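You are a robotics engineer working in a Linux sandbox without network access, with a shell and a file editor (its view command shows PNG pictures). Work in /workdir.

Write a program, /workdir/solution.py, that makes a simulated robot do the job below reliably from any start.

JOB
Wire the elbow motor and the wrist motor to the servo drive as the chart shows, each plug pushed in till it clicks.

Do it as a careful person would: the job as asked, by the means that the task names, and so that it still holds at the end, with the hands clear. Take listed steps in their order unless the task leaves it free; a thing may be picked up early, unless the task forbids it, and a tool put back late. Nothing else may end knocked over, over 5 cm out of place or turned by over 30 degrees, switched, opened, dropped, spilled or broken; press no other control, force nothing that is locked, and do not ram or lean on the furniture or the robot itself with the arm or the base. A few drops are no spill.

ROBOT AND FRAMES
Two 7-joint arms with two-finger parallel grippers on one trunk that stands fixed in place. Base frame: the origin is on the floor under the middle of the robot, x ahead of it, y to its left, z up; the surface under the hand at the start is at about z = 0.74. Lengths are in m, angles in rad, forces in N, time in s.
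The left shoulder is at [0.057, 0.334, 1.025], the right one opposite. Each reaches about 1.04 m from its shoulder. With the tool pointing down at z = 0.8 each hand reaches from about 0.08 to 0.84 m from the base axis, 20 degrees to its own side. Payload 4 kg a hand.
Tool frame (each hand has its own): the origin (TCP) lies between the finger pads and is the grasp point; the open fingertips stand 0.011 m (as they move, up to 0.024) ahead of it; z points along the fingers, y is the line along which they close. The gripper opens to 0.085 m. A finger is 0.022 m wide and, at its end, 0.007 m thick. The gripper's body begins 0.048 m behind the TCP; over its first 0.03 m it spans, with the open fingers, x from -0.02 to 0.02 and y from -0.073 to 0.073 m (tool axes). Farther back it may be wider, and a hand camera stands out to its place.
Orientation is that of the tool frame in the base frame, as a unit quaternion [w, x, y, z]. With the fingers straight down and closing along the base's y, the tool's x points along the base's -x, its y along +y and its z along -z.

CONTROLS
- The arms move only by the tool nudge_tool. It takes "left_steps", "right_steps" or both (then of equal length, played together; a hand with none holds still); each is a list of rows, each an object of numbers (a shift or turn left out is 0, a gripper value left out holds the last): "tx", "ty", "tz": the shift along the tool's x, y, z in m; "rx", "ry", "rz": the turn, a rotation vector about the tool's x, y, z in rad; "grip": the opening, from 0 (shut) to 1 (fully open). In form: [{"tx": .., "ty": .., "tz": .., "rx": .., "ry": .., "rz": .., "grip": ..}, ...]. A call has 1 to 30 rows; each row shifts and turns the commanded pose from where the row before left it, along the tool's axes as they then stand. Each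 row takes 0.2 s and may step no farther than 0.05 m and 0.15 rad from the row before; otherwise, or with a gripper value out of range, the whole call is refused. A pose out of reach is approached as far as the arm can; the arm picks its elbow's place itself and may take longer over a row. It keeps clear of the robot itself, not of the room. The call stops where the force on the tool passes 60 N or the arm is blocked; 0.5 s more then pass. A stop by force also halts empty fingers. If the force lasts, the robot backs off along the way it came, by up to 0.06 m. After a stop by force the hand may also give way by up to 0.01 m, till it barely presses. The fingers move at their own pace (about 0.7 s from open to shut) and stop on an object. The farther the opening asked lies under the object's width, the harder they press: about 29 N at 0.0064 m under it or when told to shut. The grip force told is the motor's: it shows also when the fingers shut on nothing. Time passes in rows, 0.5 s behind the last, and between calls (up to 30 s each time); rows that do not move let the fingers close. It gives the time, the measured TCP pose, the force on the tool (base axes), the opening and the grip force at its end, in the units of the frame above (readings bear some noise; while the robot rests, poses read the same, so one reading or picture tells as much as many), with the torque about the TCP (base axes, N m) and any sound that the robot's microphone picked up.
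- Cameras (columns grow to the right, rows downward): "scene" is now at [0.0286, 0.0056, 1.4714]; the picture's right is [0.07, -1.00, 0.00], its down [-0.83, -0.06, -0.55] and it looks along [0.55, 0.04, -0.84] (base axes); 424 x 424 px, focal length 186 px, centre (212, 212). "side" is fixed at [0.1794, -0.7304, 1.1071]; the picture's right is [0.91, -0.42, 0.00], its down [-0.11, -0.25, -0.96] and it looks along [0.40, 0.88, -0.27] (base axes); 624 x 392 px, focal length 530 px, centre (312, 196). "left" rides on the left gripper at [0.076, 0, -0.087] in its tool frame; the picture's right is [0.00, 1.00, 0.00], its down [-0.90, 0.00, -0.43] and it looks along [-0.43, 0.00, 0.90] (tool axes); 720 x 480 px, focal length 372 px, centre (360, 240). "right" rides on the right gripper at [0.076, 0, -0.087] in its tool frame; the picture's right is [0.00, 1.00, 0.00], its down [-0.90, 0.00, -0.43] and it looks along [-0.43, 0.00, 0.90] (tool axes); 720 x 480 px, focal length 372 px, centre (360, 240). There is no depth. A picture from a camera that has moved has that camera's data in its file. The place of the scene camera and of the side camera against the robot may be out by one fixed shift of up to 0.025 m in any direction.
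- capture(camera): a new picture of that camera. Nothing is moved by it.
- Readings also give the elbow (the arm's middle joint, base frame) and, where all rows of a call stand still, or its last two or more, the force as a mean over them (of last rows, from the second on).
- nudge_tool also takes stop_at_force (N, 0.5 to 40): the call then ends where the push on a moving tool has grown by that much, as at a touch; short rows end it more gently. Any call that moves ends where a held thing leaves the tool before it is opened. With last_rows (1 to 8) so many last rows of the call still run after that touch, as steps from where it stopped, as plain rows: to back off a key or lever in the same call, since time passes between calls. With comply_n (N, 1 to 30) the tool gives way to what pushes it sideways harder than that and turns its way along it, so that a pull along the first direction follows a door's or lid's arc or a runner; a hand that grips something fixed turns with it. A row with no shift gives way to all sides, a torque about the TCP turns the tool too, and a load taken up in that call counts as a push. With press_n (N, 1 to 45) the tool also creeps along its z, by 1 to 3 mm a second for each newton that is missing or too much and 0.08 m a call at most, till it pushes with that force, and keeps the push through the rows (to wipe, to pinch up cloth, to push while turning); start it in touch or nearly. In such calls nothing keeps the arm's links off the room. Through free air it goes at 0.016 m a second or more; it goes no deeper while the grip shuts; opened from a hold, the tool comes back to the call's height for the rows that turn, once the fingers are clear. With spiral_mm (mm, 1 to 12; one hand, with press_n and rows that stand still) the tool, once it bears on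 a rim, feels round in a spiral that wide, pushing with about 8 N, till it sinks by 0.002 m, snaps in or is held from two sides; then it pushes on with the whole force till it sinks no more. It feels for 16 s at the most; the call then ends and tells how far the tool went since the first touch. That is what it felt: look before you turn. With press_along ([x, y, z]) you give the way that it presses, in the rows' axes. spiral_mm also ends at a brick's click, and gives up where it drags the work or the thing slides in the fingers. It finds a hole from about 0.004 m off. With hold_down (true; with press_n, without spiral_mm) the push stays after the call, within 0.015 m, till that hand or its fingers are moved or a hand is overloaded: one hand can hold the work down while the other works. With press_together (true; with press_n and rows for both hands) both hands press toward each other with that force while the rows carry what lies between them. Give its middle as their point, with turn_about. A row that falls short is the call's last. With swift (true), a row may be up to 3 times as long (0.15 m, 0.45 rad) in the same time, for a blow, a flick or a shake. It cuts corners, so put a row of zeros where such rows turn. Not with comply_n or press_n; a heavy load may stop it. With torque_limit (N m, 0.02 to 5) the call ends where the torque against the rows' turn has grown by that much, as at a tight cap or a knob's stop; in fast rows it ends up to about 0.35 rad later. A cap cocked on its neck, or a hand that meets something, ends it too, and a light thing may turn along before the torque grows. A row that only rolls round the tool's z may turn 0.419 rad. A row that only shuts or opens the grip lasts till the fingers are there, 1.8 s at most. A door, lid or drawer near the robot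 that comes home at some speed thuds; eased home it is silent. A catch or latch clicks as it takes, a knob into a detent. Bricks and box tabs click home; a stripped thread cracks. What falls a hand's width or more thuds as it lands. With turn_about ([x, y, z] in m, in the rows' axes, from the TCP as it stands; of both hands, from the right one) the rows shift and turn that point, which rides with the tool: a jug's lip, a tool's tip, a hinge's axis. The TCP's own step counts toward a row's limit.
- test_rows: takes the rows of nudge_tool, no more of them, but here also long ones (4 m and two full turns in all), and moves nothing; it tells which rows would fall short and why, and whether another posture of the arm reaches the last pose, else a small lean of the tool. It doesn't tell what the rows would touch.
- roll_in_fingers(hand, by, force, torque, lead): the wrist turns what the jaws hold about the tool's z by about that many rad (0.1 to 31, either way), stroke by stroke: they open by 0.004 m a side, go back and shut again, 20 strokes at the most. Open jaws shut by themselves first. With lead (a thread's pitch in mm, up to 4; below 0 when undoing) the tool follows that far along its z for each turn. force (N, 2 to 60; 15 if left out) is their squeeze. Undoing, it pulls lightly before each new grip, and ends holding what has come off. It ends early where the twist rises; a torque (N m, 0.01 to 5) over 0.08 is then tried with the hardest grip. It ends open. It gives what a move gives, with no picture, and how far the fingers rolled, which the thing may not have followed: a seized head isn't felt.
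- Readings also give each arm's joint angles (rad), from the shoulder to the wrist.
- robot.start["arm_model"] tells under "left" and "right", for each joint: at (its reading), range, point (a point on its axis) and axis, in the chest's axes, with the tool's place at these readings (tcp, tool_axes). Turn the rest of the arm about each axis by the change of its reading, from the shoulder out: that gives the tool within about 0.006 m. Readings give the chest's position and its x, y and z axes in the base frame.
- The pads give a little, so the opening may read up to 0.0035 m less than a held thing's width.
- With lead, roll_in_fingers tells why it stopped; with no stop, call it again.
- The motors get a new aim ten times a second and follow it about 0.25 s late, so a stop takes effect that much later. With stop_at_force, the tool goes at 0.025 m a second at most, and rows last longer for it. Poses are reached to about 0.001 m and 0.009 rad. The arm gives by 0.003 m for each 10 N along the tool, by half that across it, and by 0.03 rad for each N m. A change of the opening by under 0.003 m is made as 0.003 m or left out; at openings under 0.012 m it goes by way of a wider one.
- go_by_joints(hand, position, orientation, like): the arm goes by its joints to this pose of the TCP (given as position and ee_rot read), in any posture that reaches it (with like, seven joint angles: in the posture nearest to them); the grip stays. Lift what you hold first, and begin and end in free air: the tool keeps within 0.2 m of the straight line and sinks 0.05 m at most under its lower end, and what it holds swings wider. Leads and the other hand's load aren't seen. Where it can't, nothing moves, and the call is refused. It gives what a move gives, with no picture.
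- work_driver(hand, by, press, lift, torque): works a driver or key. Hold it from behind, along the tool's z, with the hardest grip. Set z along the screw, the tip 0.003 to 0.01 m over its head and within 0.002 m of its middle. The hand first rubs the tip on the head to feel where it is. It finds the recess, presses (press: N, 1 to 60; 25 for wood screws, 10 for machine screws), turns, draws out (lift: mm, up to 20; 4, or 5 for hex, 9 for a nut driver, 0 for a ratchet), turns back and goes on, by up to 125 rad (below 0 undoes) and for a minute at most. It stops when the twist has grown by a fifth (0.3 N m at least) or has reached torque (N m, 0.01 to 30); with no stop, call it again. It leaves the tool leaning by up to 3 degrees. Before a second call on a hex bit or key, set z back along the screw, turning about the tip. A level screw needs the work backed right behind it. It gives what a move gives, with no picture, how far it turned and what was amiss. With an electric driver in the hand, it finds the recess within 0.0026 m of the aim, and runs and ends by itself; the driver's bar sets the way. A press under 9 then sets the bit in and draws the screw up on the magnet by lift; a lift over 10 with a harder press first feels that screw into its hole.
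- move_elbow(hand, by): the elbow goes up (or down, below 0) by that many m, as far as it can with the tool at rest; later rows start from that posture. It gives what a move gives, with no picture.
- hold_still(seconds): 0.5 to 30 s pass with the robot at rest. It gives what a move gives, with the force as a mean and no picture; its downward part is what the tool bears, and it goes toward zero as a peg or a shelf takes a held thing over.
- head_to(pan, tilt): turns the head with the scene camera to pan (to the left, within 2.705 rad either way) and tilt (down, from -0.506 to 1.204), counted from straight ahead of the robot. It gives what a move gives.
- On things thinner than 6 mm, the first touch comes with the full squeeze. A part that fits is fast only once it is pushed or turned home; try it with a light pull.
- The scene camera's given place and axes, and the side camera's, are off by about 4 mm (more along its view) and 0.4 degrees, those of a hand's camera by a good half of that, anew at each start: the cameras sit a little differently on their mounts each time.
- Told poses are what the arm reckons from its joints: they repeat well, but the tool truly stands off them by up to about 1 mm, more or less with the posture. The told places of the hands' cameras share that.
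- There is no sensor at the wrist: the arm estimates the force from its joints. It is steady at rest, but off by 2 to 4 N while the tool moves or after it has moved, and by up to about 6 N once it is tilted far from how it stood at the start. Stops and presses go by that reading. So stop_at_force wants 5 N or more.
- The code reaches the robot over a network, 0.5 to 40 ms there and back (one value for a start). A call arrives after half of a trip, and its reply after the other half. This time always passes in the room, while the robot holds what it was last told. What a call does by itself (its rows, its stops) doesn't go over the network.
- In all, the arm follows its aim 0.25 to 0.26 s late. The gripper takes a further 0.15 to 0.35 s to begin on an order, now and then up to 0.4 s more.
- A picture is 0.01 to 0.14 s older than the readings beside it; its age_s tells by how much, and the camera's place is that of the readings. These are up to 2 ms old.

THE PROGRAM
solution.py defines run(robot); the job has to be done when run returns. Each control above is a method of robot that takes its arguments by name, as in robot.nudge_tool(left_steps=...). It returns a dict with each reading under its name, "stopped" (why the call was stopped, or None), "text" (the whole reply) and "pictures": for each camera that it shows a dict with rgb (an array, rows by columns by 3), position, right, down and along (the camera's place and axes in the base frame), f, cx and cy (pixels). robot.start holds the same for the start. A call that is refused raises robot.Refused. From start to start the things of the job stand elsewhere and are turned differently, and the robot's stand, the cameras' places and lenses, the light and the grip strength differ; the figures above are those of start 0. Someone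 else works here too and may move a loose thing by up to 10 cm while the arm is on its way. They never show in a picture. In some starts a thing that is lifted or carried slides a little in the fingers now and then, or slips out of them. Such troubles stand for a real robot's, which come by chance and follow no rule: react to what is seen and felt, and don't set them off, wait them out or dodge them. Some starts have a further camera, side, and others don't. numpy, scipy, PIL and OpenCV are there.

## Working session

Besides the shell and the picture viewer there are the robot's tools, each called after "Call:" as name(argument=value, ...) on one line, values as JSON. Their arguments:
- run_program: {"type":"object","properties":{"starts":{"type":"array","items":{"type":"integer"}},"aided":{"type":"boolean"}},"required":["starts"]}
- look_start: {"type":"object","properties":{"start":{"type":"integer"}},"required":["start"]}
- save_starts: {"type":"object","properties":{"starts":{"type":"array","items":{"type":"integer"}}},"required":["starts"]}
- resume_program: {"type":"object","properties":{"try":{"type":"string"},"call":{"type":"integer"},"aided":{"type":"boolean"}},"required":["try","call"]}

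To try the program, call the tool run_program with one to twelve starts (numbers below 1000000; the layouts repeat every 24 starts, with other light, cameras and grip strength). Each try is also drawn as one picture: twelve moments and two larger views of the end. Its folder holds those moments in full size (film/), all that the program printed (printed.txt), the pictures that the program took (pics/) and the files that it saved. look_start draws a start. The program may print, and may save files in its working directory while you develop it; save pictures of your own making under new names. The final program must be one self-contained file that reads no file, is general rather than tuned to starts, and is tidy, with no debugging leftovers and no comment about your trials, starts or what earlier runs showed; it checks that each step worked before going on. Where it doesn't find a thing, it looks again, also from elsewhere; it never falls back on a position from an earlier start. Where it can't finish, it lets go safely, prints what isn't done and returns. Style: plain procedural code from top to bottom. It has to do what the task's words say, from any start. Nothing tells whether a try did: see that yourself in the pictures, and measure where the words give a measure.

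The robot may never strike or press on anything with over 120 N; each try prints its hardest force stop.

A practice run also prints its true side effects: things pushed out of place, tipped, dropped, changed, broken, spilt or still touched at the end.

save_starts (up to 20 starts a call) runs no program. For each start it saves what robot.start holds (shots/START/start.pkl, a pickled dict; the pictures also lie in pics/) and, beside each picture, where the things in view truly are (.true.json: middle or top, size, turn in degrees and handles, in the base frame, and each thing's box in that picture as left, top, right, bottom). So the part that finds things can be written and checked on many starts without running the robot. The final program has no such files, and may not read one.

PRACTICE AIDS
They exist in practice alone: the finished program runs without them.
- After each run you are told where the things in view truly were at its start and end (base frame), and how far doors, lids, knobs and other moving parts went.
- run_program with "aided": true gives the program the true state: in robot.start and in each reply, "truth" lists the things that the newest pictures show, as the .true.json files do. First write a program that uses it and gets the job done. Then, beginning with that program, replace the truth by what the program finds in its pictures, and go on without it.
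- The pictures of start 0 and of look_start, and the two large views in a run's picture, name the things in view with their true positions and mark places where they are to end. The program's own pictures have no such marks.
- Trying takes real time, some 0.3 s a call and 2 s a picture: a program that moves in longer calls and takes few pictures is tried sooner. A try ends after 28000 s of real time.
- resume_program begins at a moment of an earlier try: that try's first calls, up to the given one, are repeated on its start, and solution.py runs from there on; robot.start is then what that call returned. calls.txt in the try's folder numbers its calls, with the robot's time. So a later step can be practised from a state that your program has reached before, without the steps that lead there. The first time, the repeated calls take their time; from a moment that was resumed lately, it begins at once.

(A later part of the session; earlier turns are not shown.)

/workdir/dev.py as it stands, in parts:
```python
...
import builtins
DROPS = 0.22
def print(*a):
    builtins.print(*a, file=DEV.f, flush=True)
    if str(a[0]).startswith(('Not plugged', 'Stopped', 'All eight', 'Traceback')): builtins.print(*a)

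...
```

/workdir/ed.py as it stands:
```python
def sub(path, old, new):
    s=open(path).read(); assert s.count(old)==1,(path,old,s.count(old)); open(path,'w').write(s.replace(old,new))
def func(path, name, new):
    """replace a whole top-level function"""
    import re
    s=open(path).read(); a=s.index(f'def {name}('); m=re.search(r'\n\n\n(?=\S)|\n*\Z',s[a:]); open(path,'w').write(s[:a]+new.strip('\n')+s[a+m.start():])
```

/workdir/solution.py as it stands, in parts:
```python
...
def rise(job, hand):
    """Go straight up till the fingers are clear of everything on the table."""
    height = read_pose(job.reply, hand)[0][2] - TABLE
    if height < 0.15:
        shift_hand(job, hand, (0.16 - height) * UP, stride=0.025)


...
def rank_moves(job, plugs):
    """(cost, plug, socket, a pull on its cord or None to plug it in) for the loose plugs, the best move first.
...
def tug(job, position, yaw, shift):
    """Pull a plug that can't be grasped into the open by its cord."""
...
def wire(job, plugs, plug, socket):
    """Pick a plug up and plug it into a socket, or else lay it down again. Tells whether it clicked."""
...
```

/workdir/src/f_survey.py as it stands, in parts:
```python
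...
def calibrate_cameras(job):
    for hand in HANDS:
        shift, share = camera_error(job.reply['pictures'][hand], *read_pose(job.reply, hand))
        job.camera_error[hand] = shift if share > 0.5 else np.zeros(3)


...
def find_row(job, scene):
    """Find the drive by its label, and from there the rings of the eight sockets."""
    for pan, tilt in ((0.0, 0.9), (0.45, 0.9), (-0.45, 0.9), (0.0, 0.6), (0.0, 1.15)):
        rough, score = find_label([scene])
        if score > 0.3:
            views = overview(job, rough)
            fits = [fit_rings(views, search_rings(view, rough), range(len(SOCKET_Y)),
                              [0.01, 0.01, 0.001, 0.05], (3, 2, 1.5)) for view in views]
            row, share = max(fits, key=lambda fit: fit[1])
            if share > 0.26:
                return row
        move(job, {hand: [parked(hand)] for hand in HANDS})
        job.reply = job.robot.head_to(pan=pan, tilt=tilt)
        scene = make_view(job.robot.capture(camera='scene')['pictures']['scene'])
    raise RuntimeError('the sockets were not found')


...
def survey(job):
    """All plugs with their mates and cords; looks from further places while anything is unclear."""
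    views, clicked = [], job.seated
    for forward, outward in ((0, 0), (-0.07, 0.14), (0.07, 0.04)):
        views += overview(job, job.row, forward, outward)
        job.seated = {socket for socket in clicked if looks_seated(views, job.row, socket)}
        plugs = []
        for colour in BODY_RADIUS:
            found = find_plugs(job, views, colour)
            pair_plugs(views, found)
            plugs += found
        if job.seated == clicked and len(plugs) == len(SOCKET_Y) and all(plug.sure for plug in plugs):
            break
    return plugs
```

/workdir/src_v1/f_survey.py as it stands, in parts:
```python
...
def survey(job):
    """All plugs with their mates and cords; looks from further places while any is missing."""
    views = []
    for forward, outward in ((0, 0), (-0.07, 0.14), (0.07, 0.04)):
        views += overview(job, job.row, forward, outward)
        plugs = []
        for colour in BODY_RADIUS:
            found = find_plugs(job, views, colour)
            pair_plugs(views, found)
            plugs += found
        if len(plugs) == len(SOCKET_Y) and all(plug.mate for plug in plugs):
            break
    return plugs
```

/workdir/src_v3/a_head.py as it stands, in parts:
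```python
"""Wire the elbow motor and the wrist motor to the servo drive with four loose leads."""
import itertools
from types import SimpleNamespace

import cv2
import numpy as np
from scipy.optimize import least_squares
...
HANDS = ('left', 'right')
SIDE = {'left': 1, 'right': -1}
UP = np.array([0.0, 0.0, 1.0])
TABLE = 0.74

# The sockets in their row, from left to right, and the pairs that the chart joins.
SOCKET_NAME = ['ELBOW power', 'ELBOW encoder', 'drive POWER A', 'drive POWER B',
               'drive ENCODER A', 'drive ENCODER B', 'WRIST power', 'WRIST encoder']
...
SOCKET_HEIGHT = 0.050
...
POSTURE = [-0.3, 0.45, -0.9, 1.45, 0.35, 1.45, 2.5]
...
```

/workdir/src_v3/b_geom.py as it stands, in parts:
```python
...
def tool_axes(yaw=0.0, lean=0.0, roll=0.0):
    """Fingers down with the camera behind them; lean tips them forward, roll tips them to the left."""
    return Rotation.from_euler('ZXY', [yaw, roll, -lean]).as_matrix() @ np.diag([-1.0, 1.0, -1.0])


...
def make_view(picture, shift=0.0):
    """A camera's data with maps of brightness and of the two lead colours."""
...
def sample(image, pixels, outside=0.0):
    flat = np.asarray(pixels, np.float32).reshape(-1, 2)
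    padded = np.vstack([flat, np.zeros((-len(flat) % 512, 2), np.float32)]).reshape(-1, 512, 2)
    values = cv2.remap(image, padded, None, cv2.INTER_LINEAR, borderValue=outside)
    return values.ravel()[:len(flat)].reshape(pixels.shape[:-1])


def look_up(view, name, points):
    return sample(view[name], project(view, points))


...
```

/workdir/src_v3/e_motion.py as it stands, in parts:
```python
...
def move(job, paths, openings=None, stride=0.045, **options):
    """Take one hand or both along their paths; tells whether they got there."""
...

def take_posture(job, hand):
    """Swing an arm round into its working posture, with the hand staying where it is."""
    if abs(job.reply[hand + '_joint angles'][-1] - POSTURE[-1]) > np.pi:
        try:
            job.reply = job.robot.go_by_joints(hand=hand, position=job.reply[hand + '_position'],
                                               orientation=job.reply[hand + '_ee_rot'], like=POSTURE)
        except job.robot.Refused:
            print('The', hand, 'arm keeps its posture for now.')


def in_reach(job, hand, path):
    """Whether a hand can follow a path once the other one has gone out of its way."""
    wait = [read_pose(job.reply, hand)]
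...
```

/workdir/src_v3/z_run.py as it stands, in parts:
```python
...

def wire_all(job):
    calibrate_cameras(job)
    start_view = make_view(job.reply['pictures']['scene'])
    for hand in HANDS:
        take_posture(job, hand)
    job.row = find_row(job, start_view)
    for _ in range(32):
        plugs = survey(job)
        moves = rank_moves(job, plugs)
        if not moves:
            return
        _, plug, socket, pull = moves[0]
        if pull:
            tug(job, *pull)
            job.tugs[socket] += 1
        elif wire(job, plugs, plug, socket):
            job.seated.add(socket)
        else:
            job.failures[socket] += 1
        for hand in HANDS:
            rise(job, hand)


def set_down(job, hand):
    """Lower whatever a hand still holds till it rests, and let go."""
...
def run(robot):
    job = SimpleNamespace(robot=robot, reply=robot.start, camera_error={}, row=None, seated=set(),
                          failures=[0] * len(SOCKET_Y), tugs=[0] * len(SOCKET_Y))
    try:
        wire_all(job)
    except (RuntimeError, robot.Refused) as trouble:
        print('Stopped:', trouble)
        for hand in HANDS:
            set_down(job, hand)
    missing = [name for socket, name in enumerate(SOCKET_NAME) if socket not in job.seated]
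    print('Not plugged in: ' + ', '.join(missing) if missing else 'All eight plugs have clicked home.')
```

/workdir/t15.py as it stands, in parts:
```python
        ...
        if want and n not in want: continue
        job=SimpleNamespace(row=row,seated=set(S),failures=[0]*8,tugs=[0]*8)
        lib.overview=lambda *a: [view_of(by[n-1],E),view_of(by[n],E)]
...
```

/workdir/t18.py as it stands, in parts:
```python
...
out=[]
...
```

View /workdir/runs/012_start19/film.png

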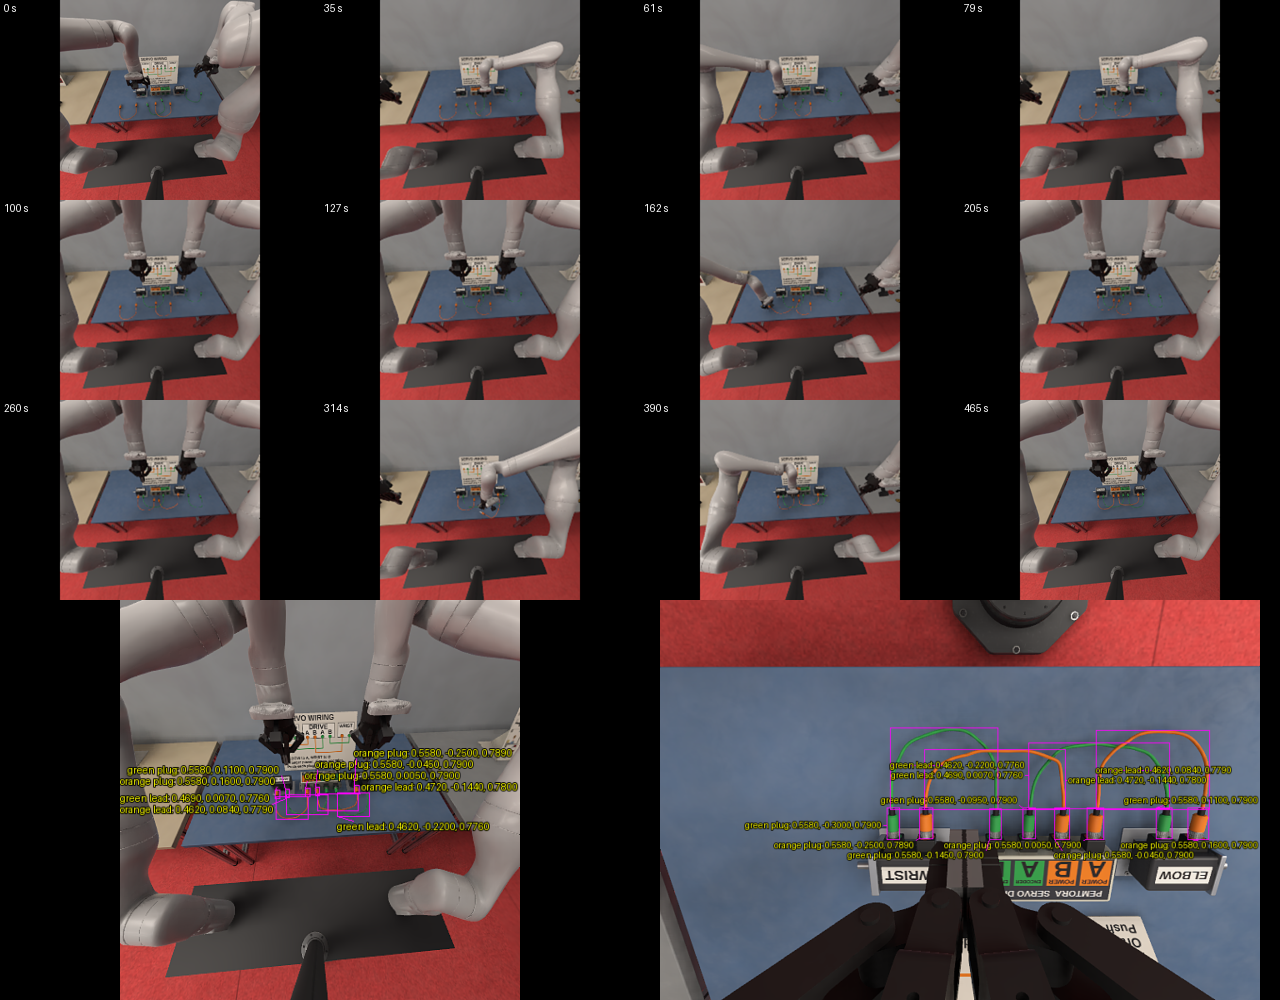

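```bash
cd /workdir; python3 - <<'EOF'
from ed import *
func('src/e_motion.py','take_posture','''
def take_posture(job, hand):
    """If an arm stands the other way round, swing it into its working posture high over the table's edge."""
    if abs(job.reply[hand + '_joint angles'][-1] - POSTURE[-1]) > np.pi:
        position = np.array([0.40, 0.36 * SIDE[hand], TABLE + 0.38])
        move(job, {hand: [(position, tool_axes())]})
        try:
            job.reply = job.robot.go_by_joints(hand=hand, position=position.tolist(),
                                               orientation=[0.0, 0.0, 1.0, 0.0], like=POSTURE)
        except job.robot.Refused:
            print('The', hand, 'arm works on in the posture that it has.')
''')
sub('dev.py','DROPS = 0.22','DROPS = 0')
EOF
cat > t20.py <<'EOF'
"""whole leads that moved between two surveys although the robot was working elsewhere; first survey against the layout"""
import glob,re,json,sys,numpy as np
for d in sorted(sum([glob.glob(f'runs/{b}_*') for b in sys.argv[1:]],[])):
    start=int(d.split('start')[1]); prev=None; out=[]
    for l in open(d+'/dev.txt'):
        if l.startswith('ROW'): row=np.array(l[5:l.index(']')].split(),float)
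        if l.startswith('SURVEY'):
            P=[(c,np.array([int(x),int(y)])) for c,x,y in re.findall(r'\d([og])>\S+ \[(-?\d+), (-?\d+),',l)]
            if prev is None:
                T=[t for f in glob.glob(f'shots/{start%24}/pics/*scene*.true.json') for t in (lambda j:j if isinstance(j,list) else j.get('things',[]))(json.load(open(f)))]
                prev=[(t['name'][0],(np.array(t['centre'][:2])-row[:2])*1e3) for t in T if 'plug' in t['name']]; first=True
            else: first=False
            moved=[(c,p.tolist()) for c,p in P if min([np.linalg.norm(p-q) for k,q in prev if k==c] or [999])>20]
            if len(moved)>=(1 if first else 2): out.append(f"{l.split()[1]}{'(first)' if first else ''} {moved}")
            prev=P
    if out: print(d[5:],out)
EOF
python3 t20.py 010 011 | cut -c1-260
```

```text
010_start1 ["#85 [('g', [-202, 141]), ('g', [-163, 24])]"]
010_start13 ["#103 [('o', [-172, -148]), ('o', [-148, -1])]"]
010_start15 ["#122 [('o', [-173, -93]), ('o', [-103, 92])]"]
010_start6 ["#51 [('g', [-175, 34]), ('g', [-148, 171])]"]
010_start7 ["#18 [('o', [-66, 258]), ('o', [-88, 391])]"]
011_start1038 ["#40 [('o', [-125, 60]), ('o', [-111, -88])]"]
011_start19 ["#162 [('g', [-13, -289]), ('g', [-33, -427])]"]
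```

```bash
cd /workdir; python3 - <<'EOF'
from ed import *
sub('src/a_head.py','''"""Wire the elbow motor and the wrist motor to the servo drive with four loose leads."""''',
'''"""Wire the elbow motor and the wrist motor to the servo drive with four loose leads.

The hand cameras find the row of sockets. Then, round by round, they survey the plugs and cords from above,
and one hand either plugs in the plug that is best placed or pulls a hemmed-in one into the open by its cord.
A plug counts as home once its click has been heard and the latest survey shows it in its socket.
"""''')
sub('src/a_head.py','''# The sockets in their row, from left to right, and the pairs that the chart joins.
''','''# The sockets in their row, from left to right, and the pairs that the chart joins: ELBOW to A, WRIST to B.
''')
sub('src/a_head.py','''TABLE = 0.74
''','''TABLE = 0.74
MOST_ROUNDS = 32
''')
sub('src/b_geom.py','np.zeros((-len(flat) % 512, 2), np.float32)','np.zeros((512 - len(flat) % 512, 2), np.float32)')
func('src/c_row.py','find_label','''
def find_label(view):
    """A rough row, from the orange and green fields on top of the drive, and how well they match."""
    x, y = np.meshgrid(np.arange(0.3, 0.95, 0.004), np.arange(-0.45, 0.45, 0.004), indexing='ij')
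    plane = np.stack([x, y, np.full_like(x, TABLE + 0.076)], -1)
    halves = []
    for colour, shift in (('orange', -12), ('green', 12)):
        seen = look_up(view, colour, plane)
        halves.append(np.roll(cv2.blur(seen, (23, 9)) - cv2.blur(seen, (41, 31)), shift, axis=1))
    score = np.minimum(*halves)
    at = np.unravel_index(score.argmax(), score.shape)
    return np.array([x[at] - 0.047, y[at], TABLE + SOCKET_HEIGHT, 0.0]), score[at]
''')
sub('src/f_survey.py','find_label([scene])','find_label(scene)')
sub('src/f_survey.py','views, clicked = [], job.seated','views = []')
sub('src/f_survey.py','for socket in clicked if','for socket in job.clicked if')
sub('src/f_survey.py','job.seated == clicked','job.seated == job.clicked')
func('src/z_run.py','wire_all','''
def wire_all(job):
    calibrate_cameras(job)
    scene = make_view(job.reply['pictures']['scene'])
    for hand in HANDS:
        take_posture(job, hand)
    job.row = find_row(job, scene)
    plugs = survey(job)
    for _ in range(MOST_ROUNDS):
        moves = rank_moves(job, plugs)
        if not moves:
            return
        _, plug, socket, pull = moves[0]
        if pull:
            tug(job, *pull)
            job.tugs[socket] += 1
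        elif wire(job, plugs, plug, socket):
            job.clicked.add(socket)
        else:
            job.failures[socket] += 1
        for hand in HANDS:
            rise(job, hand)
        plugs = survey(job)
''')
sub('src/z_run.py','row=None, seated=set(),','row=None, clicked=set(), seated=set(),')
sub('src/z_run.py','except (RuntimeError, robot.Refused) as trouble:','except Exception as trouble:')
sub('t15.py','seated=set(S)','seated=set(S),clicked=set(S)')
EOF
./mk.sh final; awk 'length>120{print FILENAME": "FNR": "length}' solution.py; python3 -m pyflakes solution.py 2>&1 | head; grep -nE "open\(|truth|pickle|TODO|start [0-9]" solution.py; grep -n "^# ----" -B3 solution.py | grep -vE "^[0-9]+-$|^--" | cut -c1-110; python3 t15.py 012_start19 2>&1 | tail -4 | cut -c1-200; tail -32 solution.py
```

```text
1058 solution.py
python3.13: No module named pyflakes
49-             ((0.007, 0.0425, 0.0105), (-0.007, 0.0425, 0.0105), (0, 1, 0))]
52:# ---------------------------------------------------------------- geometry and pictures
165-    return normals * np.sign((normals * (project(view, points + 1e-4 * outward) - pixels)).sum(1))[:, None
168:# ---------------------------------------------------------------- hand cameras and the row of sockets
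255-    return fit_outline(outline, row, spread, reaches)
258:# ---------------------------------------------------------------- plugs and cords
406-    return arrivals
409:# ---------------------------------------------------------------- moving the arms
496-    return make_view(picture, read_pose(job.reply, hand)[1] @ job.camera_error[hand])
499:# ---------------------------------------------------------------- surveying the table
642-            break
643-    return plugs
645:# ---------------------------------------------------------------- choosing the next move
794-                    moves.append((cost + 3 * may_clear + job.tugs[socket], plug, socket, pull))
795-    return sorted(moves, key=lambda entry: entry[0])
797:# ---------------------------------------------------------------- picking up and plugging in
1011-    return clicked
1014:# ---------------------------------------------------------------- the job
296 0o>1 S0 | 1o>0 S2 | 2o>3 S3 | 3o>2 S6 | 4g>5 S1 | 5g>4 S4 | 6g>7 S7 | 7g>6 [-45, -83, 12] -3
    [(0.11, 7, 5)] 2.6s 0.0s
320 0o>1 S0 | 1o>0 S2 | 2o>3 S3 | 3o>2 S6 | 4g>5 S1 | 5g>4 S4 | 6g>7 S5 | 7g>6 S7
    [] 2.8s 0.0s
        _, plug, socket, pull = moves[0]
        if pull:
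            tug(job, *pull)
            job.tugs[socket] += 1
        elif wire(job, plugs, plug, socket):
            job.clicked.add(socket)
        else:
            job.failures[socket] += 1
        for hand in HANDS:
            rise(job, hand)
        plugs = survey(job)


def set_down(job, hand):
    """Lower whatever a hand still holds till it rests, and let go."""
    if job.reply[hand + '_grasp_force'] > 5 and job.reply[hand + '_gripper_width'] > 0.002:
        drop = read_pose(job.reply, hand)[0][2] - TABLE - FINGER_TIP - 0.004
        shift_hand(job, hand, -drop * UP, stop_at_force=6)
    let_go(job, hand)


def run(robot):
    job = SimpleNamespace(robot=robot, reply=robot.start, camera_error={}, row=None, clicked=set(), seated=set(),
                          failures=[0] * len(SOCKET_Y), tugs=[0] * len(SOCKET_Y))
    try:
        wire_all(job)
    except Exception as trouble:
        print('Stopped:', trouble)
        for hand in HANDS:
            set_down(job, hand)
    missing = [name for socket, name in enumerate(SOCKET_NAME) if socket not in job.seated]
    print('Not plugged in: ' + ', '.join(missing) if missing else 'All eight plugs have clicked home.')
```

```bash
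cd /workdir; echo >> src/f_survey.py; echo >> src/g_plan.py; ./mk.sh final; python3 - <<'EOF'
import ast,builtins,re
src=open('solution.py').read(); tree=ast.parse(src)
names={n.id for n in ast.walk(tree) if isinstance(n,ast.Name) and isinstance(n.ctx,ast.Load)}
top=[n.name for n in tree.body if isinstance(n,ast.FunctionDef)]+[t.id for n in tree.body if isinstance(n,ast.Assign) for t in ast.walk(n.targets[0]) if isinstance(t,ast.Name)]
print('unused',[t for t in top if t not in names], 'dups',[t for t in set(top) if top.count(t)>1])
print('bad spacing',[m.group(1) for m in re.finditer(r'[^\n]\n{1,2}((?:def |# ---)[^\n]{0,30})',src)if not src[:m.start()+1].rsplit('\n',1)[-1].startswith('# ---')], len(re.findall(r'\n{4,}',src)))
EOF
md5sum solution.py; cp -r src src_v4; python3 -c "print([24*(4100+37*k)+k for k in range(24)])"
```

```text
1060 solution.py
unused ['run'] dups []
bad spacing [] 0
4ca89a0d1ea252cf16f09bb663adfbe3  solution.py
[98400, 99289, 100178, 101067, 101956, 102845, 103734, 104623, 105512, 106401, 107290, 108179, 109068, 109957, 110846, 111735, 112624, 113513, 114402, 115291, 116180, 117069, 117958, 118847]
```

Call:
run_program(starts=[98400,99289,100178,101067,101956,102845,103734,104623,105512,106401,107290,108179], aided=false)

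```text
start 98400: the program ran to its end; ended at 263 s after 201 calls; force stops 0; side effects: none; picture: runs/013_start98400/film.png
truly, at the start (base frame, m): orange lead middle [0.465, 0.404, 0.744]; orange plug middle [0.588, 0.408, 0.749], turned -127.0 degrees; orange plug middle [0.495, 0.284, 0.749], turned -127.0 degrees; green lead middle [0.501, 0.04, 0.743]; green plug middle [0.589, 0.127, 0.748], turned -84.0 degrees; green plug middle [0.605, -0.028, 0.748], turned -84.0 degrees; orange lead middle [0.444, -0.101, 0.744]; orange plug middle [0.489, 0.014, 0.749], turned -60.0 degrees; orange plug middle [0.566, -0.121, 0.749], turned -60.0 degrees; green lead middle [0.415, -0.215, 0.744]; green plug middle [0.469, -0.108, 0.749], turned -68.0 degrees; green plug middle [0.539, -0.245, 0.748], turned -68.0 degrees
truly, at the end (base frame, m): orange lead middle [0.512, 0.182, 0.779]; orange plug middle [0.608, 0.26, 0.79], turned -90.0 degrees; orange plug middle [0.608, 0.105, 0.79], turned -90.0 degrees; green lead middle [0.52, 0.108, 0.776]; green plug middle [0.608, 0.21, 0.79], turned -90.0 degrees; green plug middle [0.608, 0.005, 0.79], turned -90.0 degrees; orange lead middle [0.52, -0.048, 0.779]; orange plug middle [0.608, 0.055, 0.79], turned -90.0 degrees; orange plug middle [0.608, -0.15, 0.79], turned -90.0 degrees; green lead middle [0.512, -0.121, 0.781]; green plug middle [0.608, -0.045, 0.79], turned -90.0 degrees; green plug middle [0.608, -0.2, 0.791], turned -91.0 degrees
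All eight plugs have clicked home.

start 99289: the program ran to its end; ended at 248 s after 183 calls; force stops 0; side effects: none; picture: runs/013_start99289/film.png
truly, at the start (base frame, m): orange lead middle [0.366, 0.102, 0.742]; orange plug middle [0.436, 0.205, 0.749], turned -71.0 degrees; orange plug middle [0.479, 0.061, 0.75], turned -71.0 degrees; green lead middle [0.433, 0.006, 0.743]; green plug middle [0.482, 0.12, 0.748], turned -62.0 degrees; green plug middle [0.554, -0.018, 0.748], turned -62.0 degrees; orange lead middle [0.479, -0.134, 0.744]; orange plug middle [0.594, -0.089, 0.749], turned -107.0 degrees; orange plug middle [0.548, -0.238, 0.749], turned -107.0 degrees; green lead middle [0.4, -0.35, 0.743]; green plug middle [0.521, -0.32, 0.748], turned -115.0 degrees; green plug middle [0.454, -0.461, 0.748], turned -115.0 degrees
truly, at the end (base frame, m): orange lead middle [0.512, 0.084, 0.779]; orange plug middle [0.608, 0.16, 0.79], turned -90.0 degrees; orange plug middle [0.608, 0.005, 0.789], turned -90.0 degrees; green lead middle [0.52, 0.009, 0.778]; green plug middle [0.608, 0.11, 0.79], turned -90.0 degrees; green plug middle [0.608, -0.095, 0.79], turned -90.0 degrees; orange lead middle [0.522, -0.151, 0.77]; orange plug middle [0.608, -0.045, 0.789], turned -90.0 degrees; orange plug middle [0.608, -0.25, 0.79], turned -90.0 degrees; green lead middle [0.512, -0.222, 0.78]; green plug middle [0.608, -0.145, 0.79], turned -90.0 degrees; green plug middle [0.608, -0.3, 0.79], turned -90.0 degrees
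All eight plugs have clicked home.

start 100178: the program ran to its end; ended at 263 s after 198 calls; force stops 0; side effects: none; picture: runs/013_start100178/film.png
truly, at the start (base frame, m): orange lead middle [0.333, 0.383, 0.744]; orange plug middle [0.454, 0.409, 0.749], turned -117.0 degrees; orange plug middle [0.383, 0.27, 0.749], turned -117.0 degrees; green lead middle [0.344, 0.13, 0.743]; green plug middle [0.454, 0.186, 0.748], turned -102.0 degrees; green plug middle [0.422, 0.033, 0.748], turned -102.0 degrees; orange lead middle [0.383, -0.006, 0.745]; orange plug middle [0.429, 0.109, 0.749], turned -59.0 degrees; orange plug middle [0.505, -0.025, 0.749], turned -61.0 degrees; green lead middle [0.348, -0.265, 0.743]; green plug middle [0.471, -0.256, 0.748], turned -125.0 degrees; green plug middle [0.382, -0.384, 0.748], turned -125.0 degrees; wiring chart middle [0.779, -0.011, 0.873], turned -96.0 degrees
truly, at the end (base frame, m): orange lead middle [0.413, 0.181, 0.777]; orange plug middle [0.508, 0.26, 0.79], turned -89.0 degrees; orange plug middle [0.508, 0.105, 0.79], turned -89.0 degrees; green lead middle [0.42, 0.107, 0.776]; green plug middle [0.508, 0.21, 0.79], turned -90.0 degrees; green plug middle [0.508, 0.005, 0.79], turned -90.0 degrees; orange lead middle [0.421, -0.046, 0.778]; orange plug middle [0.508, 0.055, 0.79], turned -90.0 degrees; orange plug middle [0.508, -0.15, 0.791], turned -91.0 degrees; green lead middle [0.412, -0.122, 0.779]; green plug middle [0.508, -0.045, 0.79], turned -90.0 degrees; green plug middle [0.508, -0.2, 0.79], turned -90.0 degrees
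All eight plugs have clicked home.

start 101067: the program ran to its end; ended at 246 s after 181 calls; force stops 0; side effects: none; picture: runs/013_start101067/film.png
truly, at the start (base frame, m): orange lead middle [0.467, 0.321, 0.744]; orange plug middle [0.581, 0.369, 0.749], turned -106.0 degrees; orange plug middle [0.537, 0.219, 0.749], turned -106.0 degrees; green lead middle [0.374, 0.014, 0.743]; green plug middle [0.484, 0.071, 0.748], turned -101.0 degrees; green plug middle [0.452, -0.082, 0.749], turned -102.0 degrees; orange lead middle [0.429, -0.09, 0.744]; orange plug middle [0.539, -0.032, 0.749], turned -100.0 degrees; orange plug middle [0.508, -0.185, 0.749], turned -101.0 degrees; green lead middle [0.373, -0.325, 0.742]; green plug middle [0.459, -0.236, 0.748], turned -83.0 degrees; green plug middle [0.478, -0.39, 0.748], turned -83.0 degrees
truly, at the end (base frame, m): orange lead middle [0.512, 0.132, 0.779]; orange plug middle [0.608, 0.21, 0.79], turned -90.0 degrees; orange plug middle [0.608, 0.055, 0.79], turned -90.0 degrees; green lead middle [0.519, 0.057, 0.78]; green plug middle [0.608, 0.16, 0.79], turned -90.0 degrees; green plug middle [0.608, -0.045, 0.79], turned -90.0 degrees; orange lead middle [0.52, -0.096, 0.777]; orange plug middle [0.608, 0.005, 0.79], turned -90.0 degrees; orange plug middle [0.608, -0.2, 0.79], turned -90.0 degrees; green lead middle [0.513, -0.171, 0.777]; green plug middle [0.608, -0.095, 0.79], turned -90.0 degrees; green plug middle [0.608, -0.25, 0.79], turned -90.0 degrees
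All eight plugs have clicked home.

start 101956: the program ran to its end; ended at 238 s after 187 calls; force stops 0; side effects: none; picture: runs/013_start101956/film.png
truly, at the start (base frame, m): orange lead middle [0.37, 0.427, 0.744]; orange plug middle [0.487, 0.464, 0.749], turned -111.0 degrees; orange plug middle [0.431, 0.319, 0.749], turned -111.0 degrees; green lead middle [0.349, 0.143, 0.745]; green plug middle [0.464, 0.194, 0.748], turned -103.0 degrees; green plug middle [0.421, 0.044, 0.748], turned -105.0 degrees; orange lead middle [0.357, 0.092, 0.744]; orange plug middle [0.48, 0.105, 0.749], turned -123.0 degrees; orange plug middle [0.396, -0.026, 0.749], turned -123.0 degrees; green lead middle [0.358, -0.169, 0.743]; green plug middle [0.444, -0.08, 0.748], turned -83.0 degrees; green plug middle [0.464, -0.235, 0.748], turned -83.0 degrees; wiring chart middle [0.848, 0.161, 0.873], turned -82.0 degrees
truly, at the end (base frame, m): orange lead middle [0.412, 0.182, 0.783]; orange plug middle [0.508, 0.26, 0.791], turned -90.0 degrees; orange plug middle [0.508, 0.105, 0.79], turned -90.0 degrees; green lead middle [0.419, 0.106, 0.784]; green plug middle [0.508, 0.21, 0.79], turned -89.0 degrees; green plug middle [0.508, 0.005, 0.79], turned -90.0 degrees; orange lead middle [0.42, -0.047, 0.781]; orange plug middle [0.508, 0.055, 0.79], turned -90.0 degrees; orange plug middle [0.508, -0.15, 0.79], turned -91.0 degrees; green lead middle [0.412, -0.121, 0.777]; green plug middle [0.508, -0.045, 0.79], turned -90.0 degrees; green plug middle [0.508, -0.2, 0.79], turned -90.0 degrees
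All eight plugs have clicked home.

start 102845: the program ran to its end; ended at 280 s after 206 calls; force stops 0; side effects: none; picture: runs/013_start102845/film.png
truly, at the start (base frame, m): orange lead middle [0.601, 0.417, 0.744]; orange plug middle [0.724, 0.418, 0.749], turned -128.0 degrees; orange plug middle [0.628, 0.296, 0.749], turned -128.0 degrees; green lead middle [0.514, 0.017, 0.745]; green plug middle [0.61, 0.095, 0.748], turned -89.0 degrees; green plug middle [0.612, -0.06, 0.748], turned -90.0 degrees; orange lead middle [0.545, -0.073, 0.744]; orange plug middle [0.646, -0.003, 0.749], turned -95.0 degrees; orange plug middle [0.634, -0.159, 0.749], turned -95.0 degrees; green lead middle [0.507, -0.233, 0.743]; green plug middle [0.63, -0.221, 0.748], turned -123.0 degrees; green plug middle [0.545, -0.351, 0.748], turned -123.0 degrees
truly, at the end (base frame, m): orange lead middle [0.562, 0.183, 0.781]; orange plug middle [0.658, 0.26, 0.79], turned -90.0 degrees; orange plug middle [0.658, 0.105, 0.79], turned -90.0 degrees; green lead middle [0.569, 0.106, 0.78]; green plug middle [0.658, 0.21, 0.79], turned -89.0 degrees; green plug middle [0.658, 0.005, 0.79], turned -90.0 degrees; orange lead middle [0.57, -0.046, 0.777]; orange plug middle [0.658, 0.055, 0.79], turned -90.0 degrees; orange plug middle [0.658, -0.15, 0.791], turned -90.0 degrees; green lead middle [0.562, -0.121, 0.779]; green plug middle [0.658, -0.045, 0.79], turned -90.0 degrees; green plug middle [0.658, -0.2, 0.79], turned -90.0 degrees
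All eight plugs have clicked home.

start 103734: the program ran to its end; ended at 274 s after 199 calls; force stops 0; side effects: none; picture: runs/013_start103734/film.png
truly, at the start (base frame, m): orange lead middle [0.399, 0.35, 0.744]; orange plug middle [0.515, 0.394, 0.749], turned -108.0 degrees; orange plug middle [0.466, 0.246, 0.749], turned -108.0 degrees; green lead middle [0.402, 0.095, 0.743]; green plug middle [0.502, 0.17, 0.748], turned -93.0 degrees; green plug middle [0.494, 0.015, 0.748], turned -90.0 degrees; orange lead middle [0.425, -0.032, 0.745]; orange plug middle [0.484, 0.079, 0.749], turned -64.0 degrees; orange plug middle [0.54, -0.058, 0.749], turned -61.0 degrees; green lead middle [0.349, -0.357, 0.743]; green plug middle [0.438, -0.271, 0.748], turned -85.0 degrees; green plug middle [0.452, -0.426, 0.748], turned -85.0 degrees
truly, at the end (base frame, m): orange lead middle [0.462, 0.132, 0.779]; orange plug middle [0.558, 0.21, 0.79], turned -90.0 degrees; orange plug middle [0.558, 0.055, 0.79], turned -90.0 degrees; green lead middle [0.47, 0.056, 0.779]; green plug middle [0.558, 0.16, 0.79], turned -90.0 degrees; green plug middle [0.558, -0.045, 0.79], turned -90.0 degrees; orange lead middle [0.471, -0.096, 0.777]; orange plug middle [0.558, 0.005, 0.79], turned -90.0 degrees; orange plug middle [0.558, -0.2, 0.791], turned -91.0 degrees; green lead middle [0.462, -0.172, 0.78]; green plug middle [0.558, -0.095, 0.79], turned -90.0 degrees; green plug middle [0.558, -0.25, 0.791], turned -90.0 degrees
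All eight plugs have clicked home.

start 104623: the program ran to its end; ended at 263 s after 195 calls; force stops 0; side effects: none; picture: runs/013_start104623/film.png
truly, at the start (base frame, m): orange lead middle [0.425, 0.26, 0.744]; orange plug middle [0.485, 0.368, 0.749], turned -68.0 degrees; orange plug middle [0.544, 0.224, 0.749], turned -68.0 degrees; green lead middle [0.379, -0.044, 0.743]; green plug middle [0.461, 0.05, 0.748], turned -80.0 degrees; green plug middle [0.488, -0.104, 0.748], turned -80.0 degrees; orange lead middle [0.301, -0.176, 0.744]; orange plug middle [0.371, -0.074, 0.749], turned -73.0 degrees; orange plug middle [0.416, -0.223, 0.749], turned -73.0 degrees; green lead middle [0.312, -0.347, 0.743]; green plug middle [0.43, -0.308, 0.748], turned -111.0 degrees; green plug middle [0.375, -0.454, 0.748], turned -111.0 degrees; wiring chart middle [0.836, 0.034, 0.873], turned -95.0 degrees
truly, at the end (base frame, m): orange lead middle [0.412, 0.082, 0.78]; orange plug middle [0.508, 0.16, 0.791], turned -89.0 degrees; orange plug middle [0.508, 0.005, 0.79], turned -90.0 degrees; green lead middle [0.42, 0.006, 0.775]; green plug middle [0.508, 0.11, 0.79], turned -90.0 degrees; green plug middle [0.508, -0.095, 0.79], turned -90.0 degrees; orange lead middle [0.42, -0.149, 0.78]; orange plug middle [0.508, -0.045, 0.79], turned -89.0 degrees; orange plug middle [0.508, -0.25, 0.79], turned -90.0 degrees; green lead middle [0.412, -0.222, 0.78]; green plug middle [0.508, -0.145, 0.79], turned -90.0 degrees; green plug middle [0.508, -0.3, 0.79], turned -89.0 degrees
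All eight plugs have clicked home.

start 105512: the program ran to its end; ended at 242 s after 182 calls; force stops 0; side effects: none; picture: runs/013_start105512/film.png
truly, at the start (base frame, m): orange lead middle [0.26, 0.101, 0.738]; orange plug middle [0.337, 0.196, 0.749], turned -77.0 degrees; orange plug middle [0.37, 0.047, 0.749], turned -77.0 degrees; green lead middle [0.362, 0.089, 0.743]; green plug middle [0.48, 0.128, 0.748], turned -111.0 degrees; green plug middle [0.424, -0.018, 0.748], turned -111.0 degrees; orange lead middle [0.314, -0.203, 0.744]; orange plug middle [0.35, -0.084, 0.749], turned -56.0 degrees; orange plug middle [0.438, -0.213, 0.749], turned -56.0 degrees; green lead middle [0.277, -0.383, 0.742]; green plug middle [0.374, -0.306, 0.748], turned -90.0 degrees; green plug middle [0.374, -0.461, 0.748], turned -90.0 degrees
truly, at the end (base frame, m): orange lead middle [0.412, 0.082, 0.779]; orange plug middle [0.508, 0.16, 0.79], turned -90.0 degrees; orange plug middle [0.508, 0.005, 0.79], turned -90.0 degrees; green lead middle [0.42, 0.007, 0.779]; green plug middle [0.508, 0.11, 0.79], turned -90.0 degrees; green plug middle [0.508, -0.095, 0.79], turned -90.0 degrees; orange lead middle [0.421, -0.146, 0.776]; orange plug middle [0.508, -0.045, 0.79], turned -90.0 degrees; orange plug middle [0.508, -0.25, 0.79], turned -90.0 degrees; green lead middle [0.412, -0.221, 0.778]; green plug middle [0.508, -0.145, 0.79], turned -90.0 degrees; green plug middle [0.508, -0.3, 0.79], turned -90.0 degrees
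All eight plugs have clicked home.

start 106401: the program ran to its end; ended at 275 s after 197 calls; force stops 0; side effects: none; picture: runs/013_start106401/film.png
truly, at the start (base frame, m): orange lead middle [0.372, 0.196, 0.744]; orange plug middle [0.478, 0.259, 0.749], turned -98.0 degrees; orange plug middle [0.456, 0.105, 0.749], turned -98.0 degrees; green lead middle [0.399, -0.039, 0.743]; green plug middle [0.478, 0.056, 0.748], turned -79.0 degrees; green plug middle [0.509, -0.097, 0.748], turned -79.0 degrees; orange lead middle [0.376, -0.207, 0.744]; orange plug middle [0.492, -0.166, 0.749], turned -110.0 degrees; orange plug middle [0.44, -0.313, 0.749], turned -110.0 degrees; green lead middle [0.348, -0.48, 0.743]; green plug middle [0.417, -0.377, 0.748], turned -73.0 degrees; green plug middle [0.464, -0.526, 0.748], turned -73.0 degrees
truly, at the end (base frame, m): orange lead middle [0.462, 0.031, 0.779]; orange plug middle [0.558, 0.11, 0.79], turned -89.0 degrees; orange plug middle [0.558, -0.045, 0.791], turned -89.0 degrees; green lead middle [0.47, -0.043, 0.777]; green plug middle [0.558, 0.06, 0.79], turned -90.0 degrees; green plug middle [0.558, -0.145, 0.79], turned -90.0 degrees; orange lead middle [0.47, -0.198, 0.781]; orange plug middle [0.558, -0.095, 0.79], turned -90.0 degrees; orange plug middle [0.558, -0.3, 0.791], turned -90.0 degrees; green lead middle [0.462, -0.271, 0.781]; green plug middle [0.558, -0.195, 0.79], turned -90.0 degrees; green plug middle [0.558, -0.35, 0.79], turned -90.0 degrees
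All eight plugs have clicked home.

start 107290: the program ran to its end; ended at 272 s after 196 calls; force stops 0; side effects: none; picture: runs/013_start107290/film.png
truly, at the start (base frame, m): orange lead middle [0.62, 0.41, 0.744]; orange plug middle [0.72, 0.483, 0.749], turned -93.0 degrees; orange plug middle [0.713, 0.327, 0.749], turned -93.0 degrees; green lead middle [0.533, 0.084, 0.743]; green plug middle [0.633, 0.156, 0.748], turned -92.0 degrees; green plug middle [0.625, 0.001, 0.748], turned -93.0 degrees; orange lead middle [0.443, 0.03, 0.743]; orange plug middle [0.537, 0.112, 0.749], turned -86.0 degrees; orange plug middle [0.54, -0.036, 0.749], turned -82.0 degrees; green lead middle [0.502, -0.269, 0.743]; green plug middle [0.601, -0.195, 0.748], turned -92.0 degrees; green plug middle [0.595, -0.351, 0.748], turned -92.0 degrees
truly, at the end (base frame, m): orange lead middle [0.562, 0.182, 0.779]; orange plug middle [0.658, 0.26, 0.791], turned -89.0 degrees; orange plug middle [0.658, 0.105, 0.79], turned -90.0 degrees; green lead middle [0.57, 0.107, 0.777]; green plug middle [0.658, 0.21, 0.79], turned -90.0 degrees; green plug middle [0.658, 0.005, 0.79], turned -90.0 degrees; orange lead middle [0.57, -0.046, 0.778]; orange plug middle [0.658, 0.055, 0.79], turned -90.0 degrees; orange plug middle [0.658, -0.15, 0.79], turned -90.0 degrees; green lead middle [0.562, -0.121, 0.778]; green plug middle [0.658, -0.045, 0.79], turned -90.0 degrees; green plug middle [0.658, -0.2, 0.79], turned -90.0 degrees
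All eight plugs have clicked home.

start 108179: the program ran to its end; ended at 248 s after 186 calls; force stops 0; side effects: none; picture: runs/013_start108179/film.png
truly, at the start (base frame, m): orange lead middle [0.418, 0.421, 0.744]; orange plug middle [0.539, 0.445, 0.749], turned -118.0 degrees; orange plug middle [0.466, 0.307, 0.749], turned -118.0 degrees; green lead middle [0.368, 0.12, 0.743]; green plug middle [0.455, 0.208, 0.748], turned -83.0 degrees; green plug middle [0.473, 0.053, 0.748], turned -83.0 degrees; orange lead middle [0.317, 0.036, 0.745]; orange plug middle [0.423, 0.099, 0.75], turned -98.0 degrees; orange plug middle [0.402, -0.055, 0.749], turned -98.0 degrees; green lead middle [0.376, -0.298, 0.743]; green plug middle [0.494, -0.259, 0.748], turned -110.0 degrees; green plug middle [0.439, -0.405, 0.748], turned -110.0 degrees
truly, at the end (base frame, m): orange lead middle [0.412, 0.182, 0.778]; orange plug middle [0.508, 0.26, 0.79], turned -90.0 degrees; orange plug middle [0.508, 0.105, 0.79], turned -90.0 degrees; green lead middle [0.42, 0.107, 0.776]; green plug middle [0.508, 0.21, 0.79], turned -90.0 degrees; green plug middle [0.508, 0.005, 0.79], turned -90.0 degrees; orange lead middle [0.42, -0.046, 0.779]; orange plug middle [0.508, 0.055, 0.791], turned -90.0 degrees; orange plug middle [0.508, -0.15, 0.79], turned -90.0 degrees; green lead middle [0.412, -0.122, 0.778]; green plug middle [0.508, -0.045, 0.79], turned -90.0 degrees; green plug middle [0.508, -0.2, 0.79], turned -90.0 degrees
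All eight plugs have clicked home.
```

```bash
cd /workdir; for d in runs/013_*; do echo -n "$(basename $d) spirals/joint-swings: $(grep -c go_by $d/calls.txt) captures $(grep -c capture $d/calls.txt); "; done
```

```text
013_start100178 spirals/joint-swings: 0 captures 38; 013_start101067 spirals/joint-swings: 0 captures 36; 013_start101956 spirals/joint-swings: 0 captures 37; 013_start102845 spirals/joint-swings: 0 captures 41; 013_start103734 spirals/joint-swings: 0 captures 39; 013_start104623 spirals/joint-swings: 0 captures 38; 013_start105512 spirals/joint-swings: 0 captures 36; 013_start106401 spirals/joint-swings: 0 captures 38; 013_start107290 spirals/joint-swings: 0 captures 38; 013_start108179 spirals/joint-swings: 0 captures 37; 013_start98400 spirals/joint-swings: 0 captures 39; 013_start99289 spirals/joint-swings: 0 captures 36; 
```

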